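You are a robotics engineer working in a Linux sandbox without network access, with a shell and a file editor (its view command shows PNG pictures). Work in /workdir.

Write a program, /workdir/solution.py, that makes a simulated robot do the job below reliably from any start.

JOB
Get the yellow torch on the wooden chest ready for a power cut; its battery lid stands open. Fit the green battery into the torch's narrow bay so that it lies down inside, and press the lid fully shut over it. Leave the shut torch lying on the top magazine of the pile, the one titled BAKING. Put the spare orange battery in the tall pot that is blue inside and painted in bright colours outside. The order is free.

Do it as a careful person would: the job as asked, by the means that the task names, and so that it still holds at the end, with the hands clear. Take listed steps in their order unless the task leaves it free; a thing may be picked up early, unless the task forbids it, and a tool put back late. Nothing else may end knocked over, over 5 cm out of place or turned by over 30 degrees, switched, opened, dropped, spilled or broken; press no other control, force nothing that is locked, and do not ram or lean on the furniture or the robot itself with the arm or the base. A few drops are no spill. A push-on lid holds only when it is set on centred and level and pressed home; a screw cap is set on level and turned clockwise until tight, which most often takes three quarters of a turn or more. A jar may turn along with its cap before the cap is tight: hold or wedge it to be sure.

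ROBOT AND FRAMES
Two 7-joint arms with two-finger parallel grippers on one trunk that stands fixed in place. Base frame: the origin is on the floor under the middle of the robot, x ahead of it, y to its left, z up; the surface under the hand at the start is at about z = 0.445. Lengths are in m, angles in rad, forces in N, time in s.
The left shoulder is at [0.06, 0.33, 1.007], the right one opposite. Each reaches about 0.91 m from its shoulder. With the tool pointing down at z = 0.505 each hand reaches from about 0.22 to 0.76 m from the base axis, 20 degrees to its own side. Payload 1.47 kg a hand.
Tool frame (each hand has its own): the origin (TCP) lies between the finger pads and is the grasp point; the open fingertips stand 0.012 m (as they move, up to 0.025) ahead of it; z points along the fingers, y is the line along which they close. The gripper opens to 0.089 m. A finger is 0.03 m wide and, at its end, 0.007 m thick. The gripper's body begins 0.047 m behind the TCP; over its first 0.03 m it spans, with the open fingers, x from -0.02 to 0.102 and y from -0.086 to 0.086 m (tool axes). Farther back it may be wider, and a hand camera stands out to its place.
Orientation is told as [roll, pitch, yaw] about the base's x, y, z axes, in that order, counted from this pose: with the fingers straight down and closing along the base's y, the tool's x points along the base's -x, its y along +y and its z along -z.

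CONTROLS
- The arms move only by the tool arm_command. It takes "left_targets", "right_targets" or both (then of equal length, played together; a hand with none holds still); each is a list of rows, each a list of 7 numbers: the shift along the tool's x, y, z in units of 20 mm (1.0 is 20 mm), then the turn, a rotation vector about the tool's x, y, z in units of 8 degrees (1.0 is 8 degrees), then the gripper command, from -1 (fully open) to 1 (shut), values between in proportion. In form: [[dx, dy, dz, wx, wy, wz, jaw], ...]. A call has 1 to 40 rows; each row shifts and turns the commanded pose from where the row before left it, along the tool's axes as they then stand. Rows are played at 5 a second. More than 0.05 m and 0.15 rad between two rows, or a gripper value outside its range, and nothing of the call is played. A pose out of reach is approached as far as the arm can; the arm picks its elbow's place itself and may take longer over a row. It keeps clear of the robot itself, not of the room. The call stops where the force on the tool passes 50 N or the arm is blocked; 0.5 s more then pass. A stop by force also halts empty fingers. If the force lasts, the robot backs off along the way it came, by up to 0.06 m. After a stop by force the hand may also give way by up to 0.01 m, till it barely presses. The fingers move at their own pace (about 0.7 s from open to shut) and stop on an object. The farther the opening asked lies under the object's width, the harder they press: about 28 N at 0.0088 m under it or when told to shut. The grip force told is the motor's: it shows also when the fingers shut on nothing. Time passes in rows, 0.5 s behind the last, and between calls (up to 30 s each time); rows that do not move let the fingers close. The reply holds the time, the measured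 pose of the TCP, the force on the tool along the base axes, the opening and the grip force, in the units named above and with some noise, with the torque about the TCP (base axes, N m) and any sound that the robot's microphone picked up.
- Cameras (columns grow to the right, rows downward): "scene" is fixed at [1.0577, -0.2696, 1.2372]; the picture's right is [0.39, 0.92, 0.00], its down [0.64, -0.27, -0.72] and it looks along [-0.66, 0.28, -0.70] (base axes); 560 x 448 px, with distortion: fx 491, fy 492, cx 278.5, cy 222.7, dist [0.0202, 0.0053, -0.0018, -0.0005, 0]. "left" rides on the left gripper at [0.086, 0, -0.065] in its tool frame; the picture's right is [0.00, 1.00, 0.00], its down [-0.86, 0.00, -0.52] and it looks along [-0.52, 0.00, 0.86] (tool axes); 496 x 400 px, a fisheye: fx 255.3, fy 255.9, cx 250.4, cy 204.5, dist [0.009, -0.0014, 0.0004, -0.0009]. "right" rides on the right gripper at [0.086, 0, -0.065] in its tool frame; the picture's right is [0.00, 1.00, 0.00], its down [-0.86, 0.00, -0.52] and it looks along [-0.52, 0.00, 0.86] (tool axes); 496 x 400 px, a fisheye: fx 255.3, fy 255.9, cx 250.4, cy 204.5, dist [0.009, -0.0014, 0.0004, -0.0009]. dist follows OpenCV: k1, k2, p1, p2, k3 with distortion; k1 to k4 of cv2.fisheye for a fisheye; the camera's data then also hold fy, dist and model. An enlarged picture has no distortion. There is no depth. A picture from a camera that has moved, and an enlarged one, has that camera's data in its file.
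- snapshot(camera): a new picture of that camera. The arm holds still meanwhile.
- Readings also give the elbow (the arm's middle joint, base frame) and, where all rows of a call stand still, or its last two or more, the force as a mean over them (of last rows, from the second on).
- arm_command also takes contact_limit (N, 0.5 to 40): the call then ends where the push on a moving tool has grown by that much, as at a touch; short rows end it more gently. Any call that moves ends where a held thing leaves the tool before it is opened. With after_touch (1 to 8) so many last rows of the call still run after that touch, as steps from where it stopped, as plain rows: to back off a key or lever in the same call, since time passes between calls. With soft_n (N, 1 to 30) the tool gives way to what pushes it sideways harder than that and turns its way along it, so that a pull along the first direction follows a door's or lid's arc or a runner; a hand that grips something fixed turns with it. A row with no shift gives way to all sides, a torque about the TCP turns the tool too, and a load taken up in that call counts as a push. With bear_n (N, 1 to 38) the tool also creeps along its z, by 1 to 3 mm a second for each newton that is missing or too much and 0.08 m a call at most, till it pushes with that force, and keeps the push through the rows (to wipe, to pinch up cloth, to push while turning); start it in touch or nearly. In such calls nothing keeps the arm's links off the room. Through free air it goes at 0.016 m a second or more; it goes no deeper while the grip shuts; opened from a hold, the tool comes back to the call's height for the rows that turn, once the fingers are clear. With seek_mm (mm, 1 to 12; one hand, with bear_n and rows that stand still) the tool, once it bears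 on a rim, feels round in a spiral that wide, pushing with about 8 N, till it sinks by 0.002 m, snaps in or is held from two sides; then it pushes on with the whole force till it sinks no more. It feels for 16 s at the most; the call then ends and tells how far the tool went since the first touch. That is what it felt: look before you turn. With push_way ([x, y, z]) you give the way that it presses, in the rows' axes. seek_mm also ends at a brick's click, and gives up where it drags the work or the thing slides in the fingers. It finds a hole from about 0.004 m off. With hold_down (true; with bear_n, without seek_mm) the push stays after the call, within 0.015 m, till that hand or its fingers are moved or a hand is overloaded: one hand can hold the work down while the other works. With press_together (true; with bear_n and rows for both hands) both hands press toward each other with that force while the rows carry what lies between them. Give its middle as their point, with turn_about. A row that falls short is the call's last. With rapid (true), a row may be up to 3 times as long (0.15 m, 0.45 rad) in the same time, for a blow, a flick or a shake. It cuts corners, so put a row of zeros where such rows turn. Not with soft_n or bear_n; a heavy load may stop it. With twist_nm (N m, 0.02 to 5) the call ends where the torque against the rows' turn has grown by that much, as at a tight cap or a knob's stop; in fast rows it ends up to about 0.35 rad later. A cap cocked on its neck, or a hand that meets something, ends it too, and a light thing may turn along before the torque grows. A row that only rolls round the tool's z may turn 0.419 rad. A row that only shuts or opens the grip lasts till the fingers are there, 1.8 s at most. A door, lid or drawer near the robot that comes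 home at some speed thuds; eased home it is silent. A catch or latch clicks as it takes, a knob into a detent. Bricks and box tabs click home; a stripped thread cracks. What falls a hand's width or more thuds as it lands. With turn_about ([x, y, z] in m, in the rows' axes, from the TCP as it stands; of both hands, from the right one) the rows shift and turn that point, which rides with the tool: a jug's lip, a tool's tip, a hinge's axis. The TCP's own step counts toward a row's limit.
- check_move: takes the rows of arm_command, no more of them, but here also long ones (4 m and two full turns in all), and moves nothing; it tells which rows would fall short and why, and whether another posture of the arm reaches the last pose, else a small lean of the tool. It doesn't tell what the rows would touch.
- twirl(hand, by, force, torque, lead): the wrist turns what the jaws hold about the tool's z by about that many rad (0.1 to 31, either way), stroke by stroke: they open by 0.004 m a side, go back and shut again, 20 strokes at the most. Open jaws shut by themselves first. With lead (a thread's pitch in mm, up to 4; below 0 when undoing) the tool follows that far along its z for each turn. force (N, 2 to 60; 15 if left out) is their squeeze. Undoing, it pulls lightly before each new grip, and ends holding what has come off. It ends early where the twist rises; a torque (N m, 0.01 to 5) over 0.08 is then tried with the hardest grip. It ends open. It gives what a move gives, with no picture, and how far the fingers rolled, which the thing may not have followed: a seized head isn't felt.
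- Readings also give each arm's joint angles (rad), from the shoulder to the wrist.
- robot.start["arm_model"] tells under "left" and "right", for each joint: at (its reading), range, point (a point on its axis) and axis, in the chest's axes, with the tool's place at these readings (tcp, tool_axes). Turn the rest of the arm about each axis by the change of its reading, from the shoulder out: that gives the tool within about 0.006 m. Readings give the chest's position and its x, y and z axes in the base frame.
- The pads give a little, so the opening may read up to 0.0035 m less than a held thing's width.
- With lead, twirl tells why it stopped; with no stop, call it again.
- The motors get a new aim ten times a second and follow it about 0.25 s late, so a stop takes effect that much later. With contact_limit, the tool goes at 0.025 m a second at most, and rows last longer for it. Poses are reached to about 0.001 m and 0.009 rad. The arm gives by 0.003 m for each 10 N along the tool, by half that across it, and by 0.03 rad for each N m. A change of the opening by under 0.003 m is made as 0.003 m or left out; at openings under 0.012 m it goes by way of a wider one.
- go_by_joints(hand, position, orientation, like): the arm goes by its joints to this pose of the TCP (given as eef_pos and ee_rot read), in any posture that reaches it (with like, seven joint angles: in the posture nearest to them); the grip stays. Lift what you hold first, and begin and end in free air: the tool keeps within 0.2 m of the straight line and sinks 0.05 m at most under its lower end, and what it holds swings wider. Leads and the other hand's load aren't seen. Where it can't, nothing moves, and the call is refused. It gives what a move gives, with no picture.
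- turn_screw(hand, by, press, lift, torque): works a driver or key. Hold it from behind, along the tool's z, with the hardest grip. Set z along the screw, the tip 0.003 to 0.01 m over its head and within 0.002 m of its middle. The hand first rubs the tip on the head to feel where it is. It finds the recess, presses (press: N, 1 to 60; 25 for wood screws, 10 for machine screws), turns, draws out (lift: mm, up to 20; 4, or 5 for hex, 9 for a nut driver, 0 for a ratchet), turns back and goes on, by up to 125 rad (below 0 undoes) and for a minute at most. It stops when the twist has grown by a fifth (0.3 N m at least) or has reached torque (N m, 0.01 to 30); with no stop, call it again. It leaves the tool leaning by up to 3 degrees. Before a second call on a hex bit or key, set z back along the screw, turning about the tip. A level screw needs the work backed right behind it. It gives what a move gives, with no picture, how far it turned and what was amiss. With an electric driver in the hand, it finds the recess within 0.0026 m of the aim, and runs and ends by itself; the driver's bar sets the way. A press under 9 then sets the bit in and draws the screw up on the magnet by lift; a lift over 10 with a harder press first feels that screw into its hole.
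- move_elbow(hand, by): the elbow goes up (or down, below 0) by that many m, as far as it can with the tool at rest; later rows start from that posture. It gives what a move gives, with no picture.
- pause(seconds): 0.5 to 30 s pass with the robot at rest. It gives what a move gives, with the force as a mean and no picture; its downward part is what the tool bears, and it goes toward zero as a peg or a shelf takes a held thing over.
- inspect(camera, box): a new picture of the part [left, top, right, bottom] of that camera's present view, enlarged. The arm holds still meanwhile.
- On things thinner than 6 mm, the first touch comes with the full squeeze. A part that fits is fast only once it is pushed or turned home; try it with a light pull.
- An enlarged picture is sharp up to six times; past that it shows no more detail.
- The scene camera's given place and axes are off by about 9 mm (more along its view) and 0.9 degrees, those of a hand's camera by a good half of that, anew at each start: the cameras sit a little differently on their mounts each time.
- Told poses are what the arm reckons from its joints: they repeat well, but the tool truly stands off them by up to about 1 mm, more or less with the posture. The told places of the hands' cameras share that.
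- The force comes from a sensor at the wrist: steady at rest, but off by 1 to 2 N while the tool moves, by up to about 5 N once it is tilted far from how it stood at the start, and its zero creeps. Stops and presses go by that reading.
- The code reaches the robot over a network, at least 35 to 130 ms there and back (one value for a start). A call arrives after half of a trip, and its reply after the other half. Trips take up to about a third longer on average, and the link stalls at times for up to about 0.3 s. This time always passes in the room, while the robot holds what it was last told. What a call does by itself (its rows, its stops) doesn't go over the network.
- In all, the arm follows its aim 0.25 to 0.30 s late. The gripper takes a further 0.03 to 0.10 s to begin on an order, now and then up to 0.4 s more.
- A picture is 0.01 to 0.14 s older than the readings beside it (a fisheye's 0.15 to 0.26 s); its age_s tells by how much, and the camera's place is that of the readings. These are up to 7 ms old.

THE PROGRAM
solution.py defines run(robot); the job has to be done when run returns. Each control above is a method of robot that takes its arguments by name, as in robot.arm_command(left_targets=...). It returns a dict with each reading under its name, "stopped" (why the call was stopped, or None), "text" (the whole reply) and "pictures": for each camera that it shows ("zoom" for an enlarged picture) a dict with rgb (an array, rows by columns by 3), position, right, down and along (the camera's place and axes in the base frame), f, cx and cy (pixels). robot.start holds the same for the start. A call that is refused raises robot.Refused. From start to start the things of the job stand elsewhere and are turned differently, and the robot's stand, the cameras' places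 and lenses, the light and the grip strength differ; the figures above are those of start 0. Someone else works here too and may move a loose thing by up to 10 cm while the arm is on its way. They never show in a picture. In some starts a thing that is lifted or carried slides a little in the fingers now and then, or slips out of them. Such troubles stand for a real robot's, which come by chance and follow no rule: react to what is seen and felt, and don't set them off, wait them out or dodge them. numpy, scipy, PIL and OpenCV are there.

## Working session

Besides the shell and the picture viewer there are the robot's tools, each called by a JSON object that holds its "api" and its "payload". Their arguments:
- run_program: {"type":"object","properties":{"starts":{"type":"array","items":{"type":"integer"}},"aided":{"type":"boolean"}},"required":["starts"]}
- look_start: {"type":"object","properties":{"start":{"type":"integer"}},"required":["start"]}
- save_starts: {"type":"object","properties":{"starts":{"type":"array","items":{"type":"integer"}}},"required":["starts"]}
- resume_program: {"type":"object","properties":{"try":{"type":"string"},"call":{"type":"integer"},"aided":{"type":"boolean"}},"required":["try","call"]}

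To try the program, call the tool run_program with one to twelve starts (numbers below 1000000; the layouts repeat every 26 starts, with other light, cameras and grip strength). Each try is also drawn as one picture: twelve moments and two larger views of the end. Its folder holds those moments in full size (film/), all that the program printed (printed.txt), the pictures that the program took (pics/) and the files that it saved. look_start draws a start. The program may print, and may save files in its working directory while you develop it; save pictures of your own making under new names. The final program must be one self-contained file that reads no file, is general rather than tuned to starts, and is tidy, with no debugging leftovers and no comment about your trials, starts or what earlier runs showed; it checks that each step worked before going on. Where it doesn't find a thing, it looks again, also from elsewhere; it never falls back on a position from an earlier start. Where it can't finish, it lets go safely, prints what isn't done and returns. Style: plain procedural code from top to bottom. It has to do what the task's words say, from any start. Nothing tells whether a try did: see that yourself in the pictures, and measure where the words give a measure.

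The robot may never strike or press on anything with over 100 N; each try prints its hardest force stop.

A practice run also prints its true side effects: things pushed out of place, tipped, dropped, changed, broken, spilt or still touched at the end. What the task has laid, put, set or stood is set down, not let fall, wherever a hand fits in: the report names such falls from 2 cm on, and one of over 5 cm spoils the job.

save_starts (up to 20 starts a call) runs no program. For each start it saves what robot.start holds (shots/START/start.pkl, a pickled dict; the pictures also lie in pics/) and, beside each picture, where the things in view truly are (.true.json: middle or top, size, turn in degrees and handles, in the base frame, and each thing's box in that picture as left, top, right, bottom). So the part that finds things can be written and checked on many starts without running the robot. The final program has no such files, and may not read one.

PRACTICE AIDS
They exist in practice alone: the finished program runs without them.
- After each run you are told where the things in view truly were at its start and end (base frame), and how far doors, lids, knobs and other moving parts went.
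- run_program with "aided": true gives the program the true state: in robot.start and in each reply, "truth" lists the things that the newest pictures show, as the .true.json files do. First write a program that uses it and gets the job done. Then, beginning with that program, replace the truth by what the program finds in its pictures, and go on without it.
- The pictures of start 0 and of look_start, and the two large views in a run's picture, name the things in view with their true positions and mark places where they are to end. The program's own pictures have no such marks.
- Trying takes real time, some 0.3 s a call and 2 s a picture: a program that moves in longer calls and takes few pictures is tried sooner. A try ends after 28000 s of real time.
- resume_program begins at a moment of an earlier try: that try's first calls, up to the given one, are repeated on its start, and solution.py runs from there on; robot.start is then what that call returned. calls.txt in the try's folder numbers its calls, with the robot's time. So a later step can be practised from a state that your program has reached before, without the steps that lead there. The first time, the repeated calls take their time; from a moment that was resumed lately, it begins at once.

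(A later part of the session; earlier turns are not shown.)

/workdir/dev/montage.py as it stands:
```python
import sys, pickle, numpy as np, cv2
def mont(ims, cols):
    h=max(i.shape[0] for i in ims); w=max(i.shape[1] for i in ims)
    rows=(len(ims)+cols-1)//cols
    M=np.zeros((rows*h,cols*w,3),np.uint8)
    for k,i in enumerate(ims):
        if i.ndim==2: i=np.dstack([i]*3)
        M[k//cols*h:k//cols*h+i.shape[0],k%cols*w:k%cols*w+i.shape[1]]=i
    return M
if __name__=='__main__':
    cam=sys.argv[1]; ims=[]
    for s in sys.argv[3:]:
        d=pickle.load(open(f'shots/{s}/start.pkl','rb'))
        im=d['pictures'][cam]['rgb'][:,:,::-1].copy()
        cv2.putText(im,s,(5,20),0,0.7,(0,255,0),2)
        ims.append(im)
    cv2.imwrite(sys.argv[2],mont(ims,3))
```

View /workdir/start0/pics/000_scene.png

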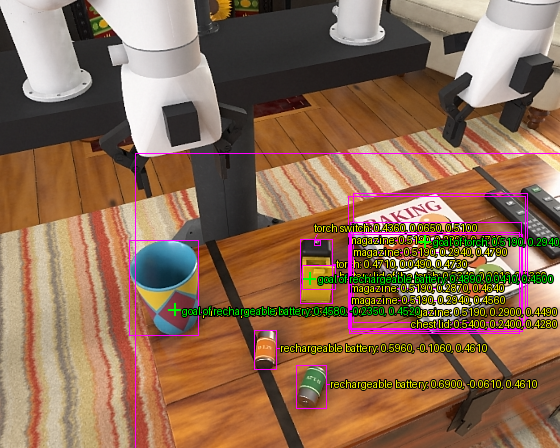

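```bash
cd /workdir && cat dev/t_plan.py dev/t_v.py; ls runs; cat runs/010_start6/log.txt | cut -c1-220 | head -150
```

```text
import sys,json,time
exec(''.join(open(f'dev/{f}.py').read() for f in ('p0_head','p1_cam','p2_find','p3_room','p4_look','p5_task')))
def f(p): return '[' + ' '.join('%.0f' % (v * 1000) for v in p[:3]) + '|' + ' '.join('%.0f' % np.degrees(v) for v in p[3:]) + ']'
can_follow=lambda *a: True
make_way=lambda *a: None
def layout(s):
    th={}
    for c in ['scene','left','right']:
        for t in json.load(open(f'shots/{s}/pics/000_{c}.true.json'))['things']: th[(t['name'],tuple(t.get('centre',t.get('top'))))]=t
    T={}
    b=['green','orange']
    for t in th.values():
        n={'magazine':'pile','painted pot':'pot','torch':'torch'}.get(t['name'])
        if t['name']=='rechargeable battery': n=b.pop()
        if n=='pile' and t['centre'][2]<.478: continue
        if n: T[n]=upright([*t['centre'][:2],REST[n]],np.radians(t['yaw']+90))
    return T
out=[]
def pick_up(robot,hand,name,in_hand,grip):
    p=chained(things.pop(name),grip); loads[hand]=(name,in_hand); aim[hand]=wound(hand,p+[0,0,.025,0,0,0])
    out.append(f'{name}:{hand[0]} tilt({np.degrees(p[4]):.0f},{np.degrees(p[5]):.0f})')
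def follow(robot,hand,way,step=0): out.append('z%.0f b%.0f'%(way[0][2]*1e3,1e3*np.linalg.norm((way[0]+way[2])[:2]/2-way[1][:2]))); aim[hand]=way[-1]
def put_down(robot,hand,goal):
    name,in_hand=loads[hand]; carry_low(robot,hand,chained(goal,inverse(in_hand))); loads.pop(hand); things[name]=goal; out.append('->'+f(goal))
def sim(T):
    things.clear(); things.update(T); done.clear(); loads.clear(); out.clear(); t=time.time()
    for h in SIDE: aim[h]=on_side(h,PARK); jaws[h]=OPEN
    try:
        h,g=carry_or_relay(None,'orange',['right','left'],turned([*things['pot'][:2],POT_TOP-.039]),into='pot'); loads.clear()
        hs=hands_for_torch(None)
        h,g=carry_or_relay(None,'green',hs,[over_bay(things['torch'],RIM+CELL_RADIUS-.005)],[0.],'torch'); loads.clear()
        done.add('lid')
        h,g=carry_or_relay(None,'torch',['left','right'],turned(things['pile'][:3]),into='pile'); put_down(None,h,g)
    except RuntimeError as e: out.append('FAIL '+str(e))
    return ' '.join(out)+' %.0fs'%(time.time()-t)
if __name__=='__main__':
  for s in range(13):
    T=layout(s); print(s,sim(T))
    T['green'],T['orange']=T['orange'],T['green']; print(s,sim(T))
import sys,pickle,time
exec(''.join(open(f'/workdir/dev/{f}.py').read() for f in ('p0_head','p1_cam','p2_find','p3_room','p4_look','p5_task')))
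sys.path.insert(0,'/workdir/dev')
from montage import mont
def f(p): return '[' + ' '.join('%.1f' % (v * 1000) for v in p[:3]) + '|' + ' '.join('%.1f' % np.degrees(v) for v in p[3:]) + ']'
def load(d): return pickle.load(open(f'/workdir/runs/{d}/views.pkl','rb'))['views']
def use(v):
    things.clear(); things.update(v['things']); done.clear(); done.update(v['done'])
    return with_colours(v['cam'])
def bgr(v): return v['cam']['rgb'][...,::-1].copy()
def dots(im,cam,P,c=(0,0,255)):
    for x,y in zip(*project(cam,P)): cv2.circle(im,(int(round(x)),int(round(y))),1,c,-1)
def label(im,t): cv2.putText(im,str(t),(5,18),0,0.6,(0,255,0),2); return im
if __name__=='__main__':
    V=load(sys.argv[1]); calls=[int(a) for a in sys.argv[2:]]
    if not calls: print([(v['call'],'z' if v['cam'].get('model')!='fisheye' else '') for v in V])
    else: cv2.imwrite('/workdir/dev/m1.png',mont([label(bgr(v),v['call']) for v in V if v['call'] in calls],3))
002_start0
003_start0
004_start0
005_start0
006_start0
007_start0
008_start0
008_start2
008_start6
008_start8
009_start11
009_start3
009_start8
010_start0
010_start6
011_start0
011_start12
011_start5
011_start6
012_start1
012_start12
012_start4
012_start6
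   0.0 == survey_chest
   8.5    #2 r n39 [400.7 -459.8 849.3 | -91.7 -0.1 -0.1] F [0.0, -0.1, -0.1] w 0.0888 
  10.7    #4 l n7 [440.5 200.2 819.6 | 26.0 0.1 -0.1] F [0.4, -0.2, 0.0] w 0.0888 
  11.9    #6 truth r[0.541, -0.237, 0.461]/82.0/0 lid 100.0 t[0.369, 0.013, 0.473]/-121.0/0 r[0.512, -0.103, 0.461]/23.0/0 p[0.335, -0.163, 0.52]/121.0/0
  15.5    #8 l n14 [500.5 -0.6 720.8 | 109.0 0.0 0.1] F [0.3, -0.1, 0.1] w 0.0888 
  16.7    #10 truth r[0.541, -0.237, 0.461]/82.0/0 lid 100.0 t[0.369, 0.013, 0.473]/-121.0/0 r[0.512, -0.103, 0.461]/23.0/0 p[0.335, -0.163, 0.52]/121.0/0
  20.6    #12 l n15 [560.2 170.2 770.1 | 200.5 0.2 0.2] F [0.1, -0.3, 0.1] w 0.0888 
  21.8    #14 truth r[0.541, -0.237, 0.461]/82.0/0 lid 100.0 t[0.369, 0.013, 0.473]/-121.0/0 r[0.512, -0.103, 0.461]/23.0/0 p[0.335, -0.163, 0.52]/121.0/0
  25.1    #16 l n12 [459.8 240.1 710.2 | 269.2 0.1 -0.1] F [0.0, -0.3, 0.0] w 0.0888 
  26.5    #18 truth r[0.541, -0.237, 0.461]/82.0/0 lid 100.0 t[0.369, 0.013, 0.473]/-121.0/0 r[0.512, -0.103, 0.461]/23.0/0 p[0.335, -0.163, 0.52]/121.0/0
  26.5   mount [1.2 2.0 -2.5 | -0.2 0.2 0.0] 545
  33.7    #20 l n26 [400.2 460.2 849.1 | 91.6 -0.1 0.0] F [0.1, -0.2, -0.4] w 0.0888 
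  36.8    #22 r n11 [440.4 -200.0 819.7 | -25.9 0.0 -0.2] F [-0.1, -0.1, -0.1] w 0.0888 
  38.0    #24 truth r[0.541, -0.237, 0.461]/82.0/0 lid 100.0 t[0.369, 0.013, 0.473]/-121.0/0 r[0.512, -0.103, 0.461]/23.0/0 p[0.335, -0.163, 0.52]/121.0/0
  41.7    #26 r n14 [500.2 0.5 719.8 | -108.9 0.1 -0.1] F [0.0, -0.1, -0.1] w 0.0888 
  42.9    #28 truth r[0.541, -0.237, 0.461]/82.0/0 lid 100.0 t[0.369, 0.013, 0.473]/-121.0/0 r[0.512, -0.103, 0.461]/23.0/0 p[0.335, -0.163, 0.52]/121.0/0
  46.8    #30 r n15 [560.4 -170.4 769.4 | -200.6 -0.1 -0.1] F [-0.1, -0.1, -0.2] w 0.0888 
  48.0    #32 truth r[0.541, -0.237, 0.461]/82.0/0 lid 100.0 t[0.369, 0.013, 0.473]/-121.0/0 r[0.512, -0.103, 0.461]/23.0/0 p[0.335, -0.163, 0.52]/121.0/0
  51.3    #34 r n12 [460.6 -240.8 709.3 | -269.3 0.0 0.1] F [0.0, -0.2, -0.5] w 0.0888 
  52.5    #36 truth r[0.541, -0.237, 0.461]/82.0/0 lid 100.0 t[0.369, 0.013, 0.473]/-121.0/0 r[0.512, -0.103, 0.461]/23.0/0 p[0.335, -0.163, 0.52]/121.0/0
  52.5   mount [-0.1 -1.6 9.4 | -0.2 -0.4 0.3] 887
  52.5   search pile 8  0.65 [477.7 241.5 482.5 | 2.8 0.0 0.0] err(-0.6 2.5 3.5 | -178.2) tilt 0 0.4s
  52.5   search pot 8  0.95 [334.4 -164.1 595.0 | 0.0 0.0 0.0] err(1.0 0.7 75.0 | 149.0) tilt 0 0.1s
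  52.5   search torch 8  0.94 [372.5 11.3 445.0 | 330.5 0.0 0.0] err(3.9 0.4 0.0 | 1.5) tilt 0 0.4s
  52.5   search green 8  0.95 [541.2 -237.5 460.7 | 171.1 0.0 0.0] err(-0.2 0.5 -0.3 | -0.9) tilt 0 0.3s
  52.5   search orange 8  0.98 [512.9 -103.2 460.7 | 114.4 0.0 0.0] err(-0.5 -0.8 -0.3 | 1.4) tilt 0 0.6s
  52.5 == pot_orange
  52.5 == carry_or_relay orange
  52.5   plan orange ('right', '[0.0 0.0 13.5 | -0.0 0.0 0.0]', '[334.4 -164.1 556.0 | 120.0 0.0 0.0]') 0.0s
  52.5 == pick_up right orange
  57.9    #39 r n6 [513.0 -103.3 659.0 | -245.7 0.0 0.3] F [0.0, -0.1, -0.3] w 0.0888 
  59.1    #41 truth r[0.541, -0.237, 0.461]/82.0/0 lid 100.0 t[0.369, 0.013, 0.473]/-121.0/0 r[0.512, -0.103, 0.461]/23.0/0 p[0.335, -0.163, 0.52]/121.0/0
  59.1   search pot 1  0.66 [339.0 -160.2 595.0 | 0.0 0.0 0.0] err(-4.9 -0.3 75.0 | 149.0) tilt 0 0.0s
  59.1   search orange 1  0.97 [512.1 -103.6 460.7 | 113.0 0.0 0.0] err(-0.6 0.1 -0.3 | -0.0) tilt 0 0.1s
  60.8    #42 r n4 [514.2 -102.8 534.3 | -246.9 -0.1 0.0] F [0.0, 0.2, -0.4] w 0.05 
  62.0    #44 truth r[0.541, -0.237, 0.461]/82.0/0 lid 100.0 t[0.369, 0.013, 0.473]/-121.0/0 r[0.512, -0.103, 0.461]/23.0/0 p[0.335, -0.163, 0.52]/121.0/0
  62.0   search pot 1  0.00 [0.0 0.0 595.0 | 0.0 0.0 0.0] err(203.2 -312.3 75.0 | 149.0) tilt 0 0.0s
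  62.0   search orange 1  0.94 [512.6 -103.2 460.7 | 110.2 0.0 0.0] err(-0.4 -0.4 -0.3 | -2.8) tilt 0 0.1s
  62.0   fit pale 1.00 [511.3 -103.3 460.9 | 112.9 0.0 0.0] change [0.4 1.2 0.2 | 2.7 0.0 0.0] err(0.0 0.7 -0.1 | -0.1) tilt 0
  63.3    #46 r n1 [510.3 -103.8 518.8 | -247.4 -0.1 -0.0] F [-0.1, 0.1, -0.4] w 0.05 
  66.3    #47 r n12 [510.1 -104.8 472.2 | -247.4 0.0 0.0] F [0.0, -0.2, -0.1] w 0.05 
  67.5    #48 r n1 [509.6 -105.2 472.8 | -247.4 -0.1 0.1] F [0.2, -0.4, -0.1] w 0.0328 
  69.0    #49 r n4 [509.7 -105.0 497.5 | -247.4 0.0 0.1] F [0.1, 0.0, -1.4] w 0.0328 
  71.9    #51 r n11 [335.5 -164.4 680.5 | -239.8 0.1 -0.3] F [0.0, 0.0, -1.1] w 0.0328 
  73.2    #53 truth r[0.541, -0.237, 0.461]/82.0/0 lid 100.0 t[0.369, 0.013, 0.473]/-121.0/0 r[0.334, -0.163, 0.669]/30.0/2 p[0.335, -0.163, 0.52]/121.0/0
  73.2   search pot 1  0.73 [333.8 -163.3 595.0 | 0.0 0.0 0.0] err(1.1 -0.4 75.0 | 149.0) tilt 0 0.0s
  74.1    #54 r n1 [334.9 -162.9 645.8 | -239.8 0.0 -0.3] F [0.4, -0.1, -1.1] w 0.0328 
  78.8    #55 r n20 [334.5 -163.3 569.6 | -239.8 0.1 -0.3] F [0.1, 0.0, -1.1] w 0.0328 
  78.8 == let_go right
  79.8    #56 r n1 [334.5 -163.3 569.7 | -239.8 0.1 -0.3] F [0.0, -0.1, -0.1] w 0.0376 
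  81.5    #57 r n5 [334.8 -162.9 609.8 | -239.8 0.1 -0.3] F [0.0, 0.0, -0.3] w 0.0376 
  82.5    #58 r n2 [334.4 -164.0 661.0 | -239.8 0.1 -0.3] F [0.1, 0.0, -0.4] w 0.0376 
  82.5 == pot_holds_orange right
  84.1    #59 r n2 [304.6 -111.2 661.1 | -239.9 0.1 -0.3] F [0.0, -0.1, -0.3] w 0.0888 
  85.3    #61 truth r[0.541, -0.237, 0.461]/82.0/0 lid 100.0 t[0.369, 0.013, 0.473]/-121.0/0 r[0.334, -0.163, 0.465]/30.0/36 p[0.335, -0.163, 0.52]/121.0/0
  85.3   search pot 1  1.00 [335.2 -165.1 595.0 | 0.0 0.0 0.0] err(0.9 1.9 75.0 | 149.0) tilt 0 0.0s
  85.3 == set_in_bay
  85.3 == hands_for_torch
  85.3 == carry_or_relay green
  85.3   plan green ('right', '[0.0 0.0 13.5 | -0.0 0.0 0.0]', '[389.9 1.5 497.6 | -29.5 0.0 0.0]') 0.0s
  85.3 == pick_up right green
  88.3    #64 r n9 [542.1 -237.7 660.4 | -188.8 -0.1 -0.1] F [-0.2, -0.1, -0.3] w 0.0888 
  89.5    #66 truth r[0.541, -0.237, 0.461]/82.0/0 lid 100.0 t[0.369, 0.013, 0.473]/-121.0/0 r[0.334, -0.163, 0.465]/30.0/36 p[0.335, -0.163, 0.52]/121.0/0
  89.5   search pot 1  0.29 [508.4 -167.5 595.0 | 0.0 0.0 0.0] err(-146.4 93.2 75.0 | 149.0) tilt 0 0.0s
  89.5   search green 1  1.00 [540.5 -238.8 460.7 | 173.4 0.0 0.0] err(0.2 1.9 -0.3 | 1.4) tilt 0 0.1s
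  91.2    #67 r n4 [541.5 -238.9 534.4 | -186.7 -0.1 -0.1] F [-0.1, -0.2, -0.4] w 0.05 
  92.4    #69 truth r[0.541, -0.237, 0.461]/82.0/0 lid 100.0 t[0.369, 0.013, 0.473]/-121.0/0 r[0.334, -0.163, 0.465]/30.0/36 p[0.335, -0.163, 0.52]/121.0/0
  92.4   search pot 1  0.00 [0.0 0.0 595.0 | 0.0 0.0 0.0] err(203.2 -312.3 75.0 | 149.0) tilt 0 0.0s
  92.4   search green 1  0.99 [541.2 -237.6 460.7 | 171.1 0.0 0.0] err(-0.2 0.6 -0.3 | -0.9) tilt 0 0.0s
  92.4   fit pale 1.00 [540.4 -238.3 461.0 | 172.0 0.0 0.0] change [0.7 0.8 0.3 | 0.9 0.0 0.0] err(0.5 1.4 -0.0 | -0.0) tilt 0
  93.6    #71 r n1 [541.9 -238.0 519.9 | -187.7 -0.1 -0.1] F [0.3, 0.4, -0.2] w 0.05 
  96.7    #72 r n12 [541.5 -238.3 473.9 | -187.7 -0.1 -0.1] F [0.1, 0.4, -0.2] w 0.05 
  97.7    #73 r n1 [541.4 -238.3 474.0 | -187.7 -0.1 -0.1] F [-0.3, 0.0, -0.4] w 0.0328 
  99.1    #74 r n4 [539.4 -238.4 498.5 | -188.2 -0.1 -0.1] F [0.1, 0.0, -1.1] w 0.0328 
 105.5    #76 r n28 [390.1 2.7 659.3 | -30.0 0.0 0.0] F [0.0, -0.1, -1.1] w 0.0328 
 106.7    #78 truth r[0.391, 0.002, 0.646]/-120.0/1 lid 100.0 t[0.369, 0.013, 0.473]/-121.0/0 r[0.334, -0.163, 0.465]/30.0/36 p[0.335, -0.163, 0.52]/121.0/0
 106.7   search pot 1  0.95 [336.3 -161.9 595.0 | 0.0 0.0 0.0] err(-1.6 -0.2 75.0 | 149.0) tilt 0 0.0s
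 106.7   search torch 1  1.00 [368.8 12.5 445.0 | 329.5 0.0 0.0] err(0.1 -0.6 0.0 | 0.5) tilt 0 0.1s
 108.2    #79 r n3 [386.3 3.3 600.7 | -30.6 -0.1 0.0] F [0.1, 0.2, -1.0] w 0.0324 
 109.4    #81 truth r[0.386, 0.002, 0.587]/-121.0/6 lid 100.0 t[0.369, 0.013, 0.473]/-121.0/0 r[0.334, -0.163, 0.465]/30.0/36 p[0.335, -0.163, 0.52]/121.0/0
 109.4   fit pale 0.52 [385.9 2.8 588.7 | -30.6 -0.1 -0.5] change [-0.1 -0.2 1.7 | 0.0 0.0 -0.6] err(-0.5 0.6 1.7 | 0.4) tilt 6
 109.4   fit pale 0.52 [386.7 2.3 588.8 | -30.6 -0.1 -1.8] change [-4.2 -0.2 1.7 | 0.0 0.0 -1.9] err(0.4 0.6 1.8 | 0.4) tilt 6
 109.4   fit pale 0.44 [379.2 5.7 586.1 | -30.6 -0.1 4.1] change [-2.3 -1.1 -1.0 | 0.0 0.0 4.0] err(-7.7 -0.3 -0.9 | 0.4) tilt 6
 109.4 !! set_in_bay the green battery has shifted in the fingers
 110.9    #83 r n2 [386.4 3.4 659.7 | -30.6 -0.1 0.1] F [0.1, 0.1, -1.0] w 0.0324 
 110.9 == put_down right
 110.9 == carry_low right
 113.1    #85 r n7 [520.3 39.4 659.3 | -30.6 -0.1 0.1] F [0.0, 0.1, -1.2] w 0.032 
 115.5    #86 r n9 [521.6 40.3 494.7 | -30.6 0.0 0.0] F [0.3, 0.1, -0.8] w 0.032 
 118.7    #87 r n17 [521.0 40.0 475.1 | -30.6 -0.1 0.0] F [0.0, 0.1, -1.0] w 0.0316 stopped in row 13 (right hand): the force on the tool changed by as much as was asked; the
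 119.9 == let_go right
 121.1    #89 r n1 [520.2 39.6 475.2 | -30.6 -0.1 0.0] F [0.1, 0.0, -0.2] w 0.0496 
 122.7    #90 r n4 [520.4 39.5 515.3 | -30.6 -0.1 0.0] F [0.0, 0.1, -0.4] w 0.0496 
 124.3    #91 r n4 [520.4 40.1 660.5 | -30.6 -0.1 0.0] F [0.0, 0.1, -0.3] w 0.0496 
 124.3 == set_in_bay
 124.3 == hands_for_torch
 124.3 == carry_or_relay green
 124.3   plan green ('right', '[0.0 0.0 13.5 | -0.0 0.0 0.0]', '[386.0 2.3 497.6 | -30.5 0.0 0.0]') 0.0s
 124.3 == pick_up right green
 126.2    #94 r n3 [519.4 39.6 660.2 | -30.6 -0.1 0.0] F [-0.1, 0.1, -0.3] w 0.0888 
 127.4    #96 truth r[0.518, 0.036, 0.461]/-121.0/0 lid 100.0 t[0.369, 0.013, 0.473]/-121.0/0 r[0.334, -0.163, 0.465]/30.0/36 p[0.335, -0.163, 0.52]/121.0/0
 127.4   search pot 1  0.26 [421.6 -63.1 595.0 | 0.0 0.0 0.0] err(-125.6 -41.0 75.0 | 149.0) tilt 0 0.0s
 127.4   search green 1  1.00 [518.3 34.3 460.7 | 328.1 0.0 0.0] err(1.1 -1.3 -0.3 | -0.9) tilt 0 0.0s
 129.2    #97 r n4 [517.6 34.3 534.4 | -32.2 -0.2 -0.1] F [-0.2, 0.0, -0.5] w 0.0496 
 130.4    #99 truth r[0.518, 0.036, 0.461]/-121.0/0 lid 100.0 t[0.369, 0.013, 0.473]/-121.0/0 r[0.334, -0.163, 0.465]/30.0/36 p[0.335, -0.163, 0.52]/121.0/0
 130.4   search pot 1  0.00 [0.0 0.0 595.0 | 0.0 0.0 0.0] err(203.2 -312.3 75.0 | 149.0) tilt 0 0.0s
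 130.4   search green 1  0.99 [518.3 34.8 460.7 | 327.2 0.0 0.0] err(0.9 -0.9 -0.3 | -1.8) tilt 0 0.0s
 130.4   fit pale 1.00 [519.0 35.4 460.9 | -30.6 0.0 0.0] change [0.3 1.0 0.2 | 2.2 0.0 0.0] err(1.2 0.0 -0.1 | 0.4) tilt 0
 131.8    #101 r n1 [518.9 35.1 519.9 | -30.9 0.0 -0.2] F [-0.2, -0.1, -0.1] w 0.0496 
 134.8    #102 r n12 [518.9 35.3 474.4 | -30.9 0.0 -0.2] F [0.1, 0.1, -0.1] w 0.0496 
 136.3    #103 r n1 [518.9 35.2 474.5 | -30.9 -0.1 -0.2] F [0.2, 0.2, -0.1] w 0.0328 
 137.8    #104 r n4 [518.4 34.8 499.3 | -30.9 -0.1 -0.2] F [-0.2, -0.2, -1.6] w 0.0328 
 140.5    #106 r n10 [385.5 3.0 660.6 | -30.9 0.0 -0.2] F [-0.1, -0.2, -1.0] w 0.0324 
 141.8    #108 truth r[0.385, 0.003, 0.646]/-121.0/6 lid 100.0 t[0.369, 0.013, 0.473]/-121.0/0 r[0.334, -0.163, 0.465]/30.0/36 p[0.335, -0.163, 0.52]/121.0/0
 141.8   search pot 1  0.95 [336.0 -161.7 595.0 | 0.0 0.0 0.0] err(-1.5 -0.6 75.0 | 149.0) tilt 0 0.0s
 141.8   search torch 1  1.00 [368.9 12.8 445.0 | 329.1 0.0 0.0] err(0.0 -0.2 0.0 | 0.1) tilt 0 0.1s
 143.2    #109 r n3 [385.7 3.4 601.3 | -30.9 0.0 -0.2] F [-0.1, -0.1, -1.1] w 0.0324 
 144.4    #111 truth r[0.385, 0.003, 0.587]/-121.0/6 lid 100.0 t[0.369, 0.013, 0.473]/-121.0/0 r[0.334, -0.163, 0.465]/30.0/36 p[0.335, -0.163, 0.52]/121.0/0
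 144.4   fit pale 0.54 [384.1 3.8 588.8 | -30.8 -0.0 -0.3] change [-1.6 -0.2 0.6 | 0.0 0.0 -0.1] err(-1.2 0.3 1.8 | 0.2) tilt 6
 144.4   fit pale 0.54 [384.8 3.4 588.8 | -30.8 -0.0 -1.4] change [-5.8 -0.2 0.6 | 0.0 0.0 -1.2] err(-0.4 0.3 1.8 | 0.2) tilt 6
 144.4   fit pale 0.33 [379.9 5.4 587.8 | -30.7 -0.0 -2.1] change [-1.0 -1.0 -0.3 | 0.2 0.0 -1.9] err(-5.6 -0.6 0.8 | 0.3) tilt 6
 144.4 !! set_in_bay the green battery has shifted in the fingers
 146.0    #113 r n2 [385.3 3.2 660.6 | -30.9 -0.1 -0.2] F [0.2, 0.1, -1.2] w 0.0324 
 146.0 == put_down right
 146.0 == carry_low right
 148.1    #115 r n7 [518.9 40.6 660.2 | -30.9 -0.1 -0.1] F [0.0, 0.3, -1.1] w 0.0324 
 150.6    #116 r n9 [519.7 40.1 494.7 | -30.9 0.0 -0.2] F [0.1, 0.3, -1.0] w 0.0324 
 153.8    #117 r n17 [519.2 39.8 475.5 | -30.9 -0.1 -0.2] F [-0.3, -0.5, 1.1] w 0.0324 stopped in row 13 (right hand): the force on the tool changed by as much as was asked; the
 155.1 == let_go right
 156.3    #119 r n1 [519.3 39.9 475.4 | -30.9 0.0 -0.2] F [0.0, 0.3, -0.1] w 0.0504 
 157.8    #120 r n4 [518.7 39.3 514.9 | -30.9 -0.1 -0.2] F [0.0, -0.1, -0.4] w 0.0504 
 159.3    #121 r n4 [519.6 40.2 660.8 | -30.9 0.1 -0.2] F [0.3, 0.1, 0.0] w 0.0504 
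 159.3 == set_in_bay
 159.3 == hands_for_torch
 159.3 == carry_or_relay green
 159.3   plan green ('right', '[0.0 0.0 13.5 | -0.0 0.0 0.0]', '[386.1 2.6 497.6 | -30.9 0.0 0.0]') 0.0s
 159.3 == pick_up right green
 161.3    #124 r n3 [520.3 40.6 660.3 | -30.9 0.0 -0.2] F [0.0, 0.1, -0.2] w 0.0888 
 162.5    #126 truth r[0.519, 0.042, 0.461]/-121.0/0 lid 100.0 t[0.369, 0.013, 0.473]/-121.0/0 r[0.334, -0.163, 0.465]/30.0/36 p[0.335, -0.163, 0.52]/121.0/0
 162.5   search pot 1  0.27 [427.7 -57.0 595.0 | 0.0 0.0 0.0] err(-134.0 -43.1 75.0 | 149.0) tilt 0 0.0s
 162.5   search green 1  1.00 [518.5 39.3 460.7 | 326.7 0.0 0.0] err(0.9 -2.5 -0.3 | -2.3) tilt 0 0.0s
 164.3    #127 r n4 [518.7 39.0 533.7 | -33.6 -0.1 0.2] F [0.2, 0.0, -0.7] w 0.05 
 165.5    #129 truth r[0.519, 0.042, 0.461]/-121.0/0 lid 100.0 t[0.369, 0.013, 0.473]/-121.0/0 r[0.334, -0.163, 0.465]/30.0/36 p[0.335, -0.163, 0.52]/121.0/0
 165.5   search pot 1  0.00 [0.0 0.0 595.0 | 0.0 0.0 0.0] err(203.2 -312.3 75.0 | 149.0) tilt 0 0.0s
 165.5   search green 1  0.99 [519.3 40.8 460.7 | 327.2 0.0 0.0] err(0.9 -0.9 -0.3 | -1.8) tilt 0 0.0s
 165.5   fit pale 1.00 [520.0 41.4 460.9 | -30.9 0.0 0.0] change [0.3 1.0 0.2 | 2.0 0.0 0.0] err(1.1 0.0 -0.1 | 0.1) tilt 0
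 166.6    #131 r n1 [521.1 41.8 519.3 | -31.3 0.1 0.1] F [0.2, 0.3, -0.1] w 0.05 
 169.7    #132 r n12 [520.5 41.7 474.7 | -31.3 0.1 0.1] F [0.0, 0.3, -0.1] w 0.05 
 170.9    #133 r n1 [520.3 41.7 474.1 | -31.3 0.1 0.1] F [0.1, 0.2, -0.3] w 0.0328 
 172.4    #134 r n4 [520.0 42.0 498.8 | -31.3 0.1 0.1] F [0.2, 0.1, -1.3] w 0.0328 
```

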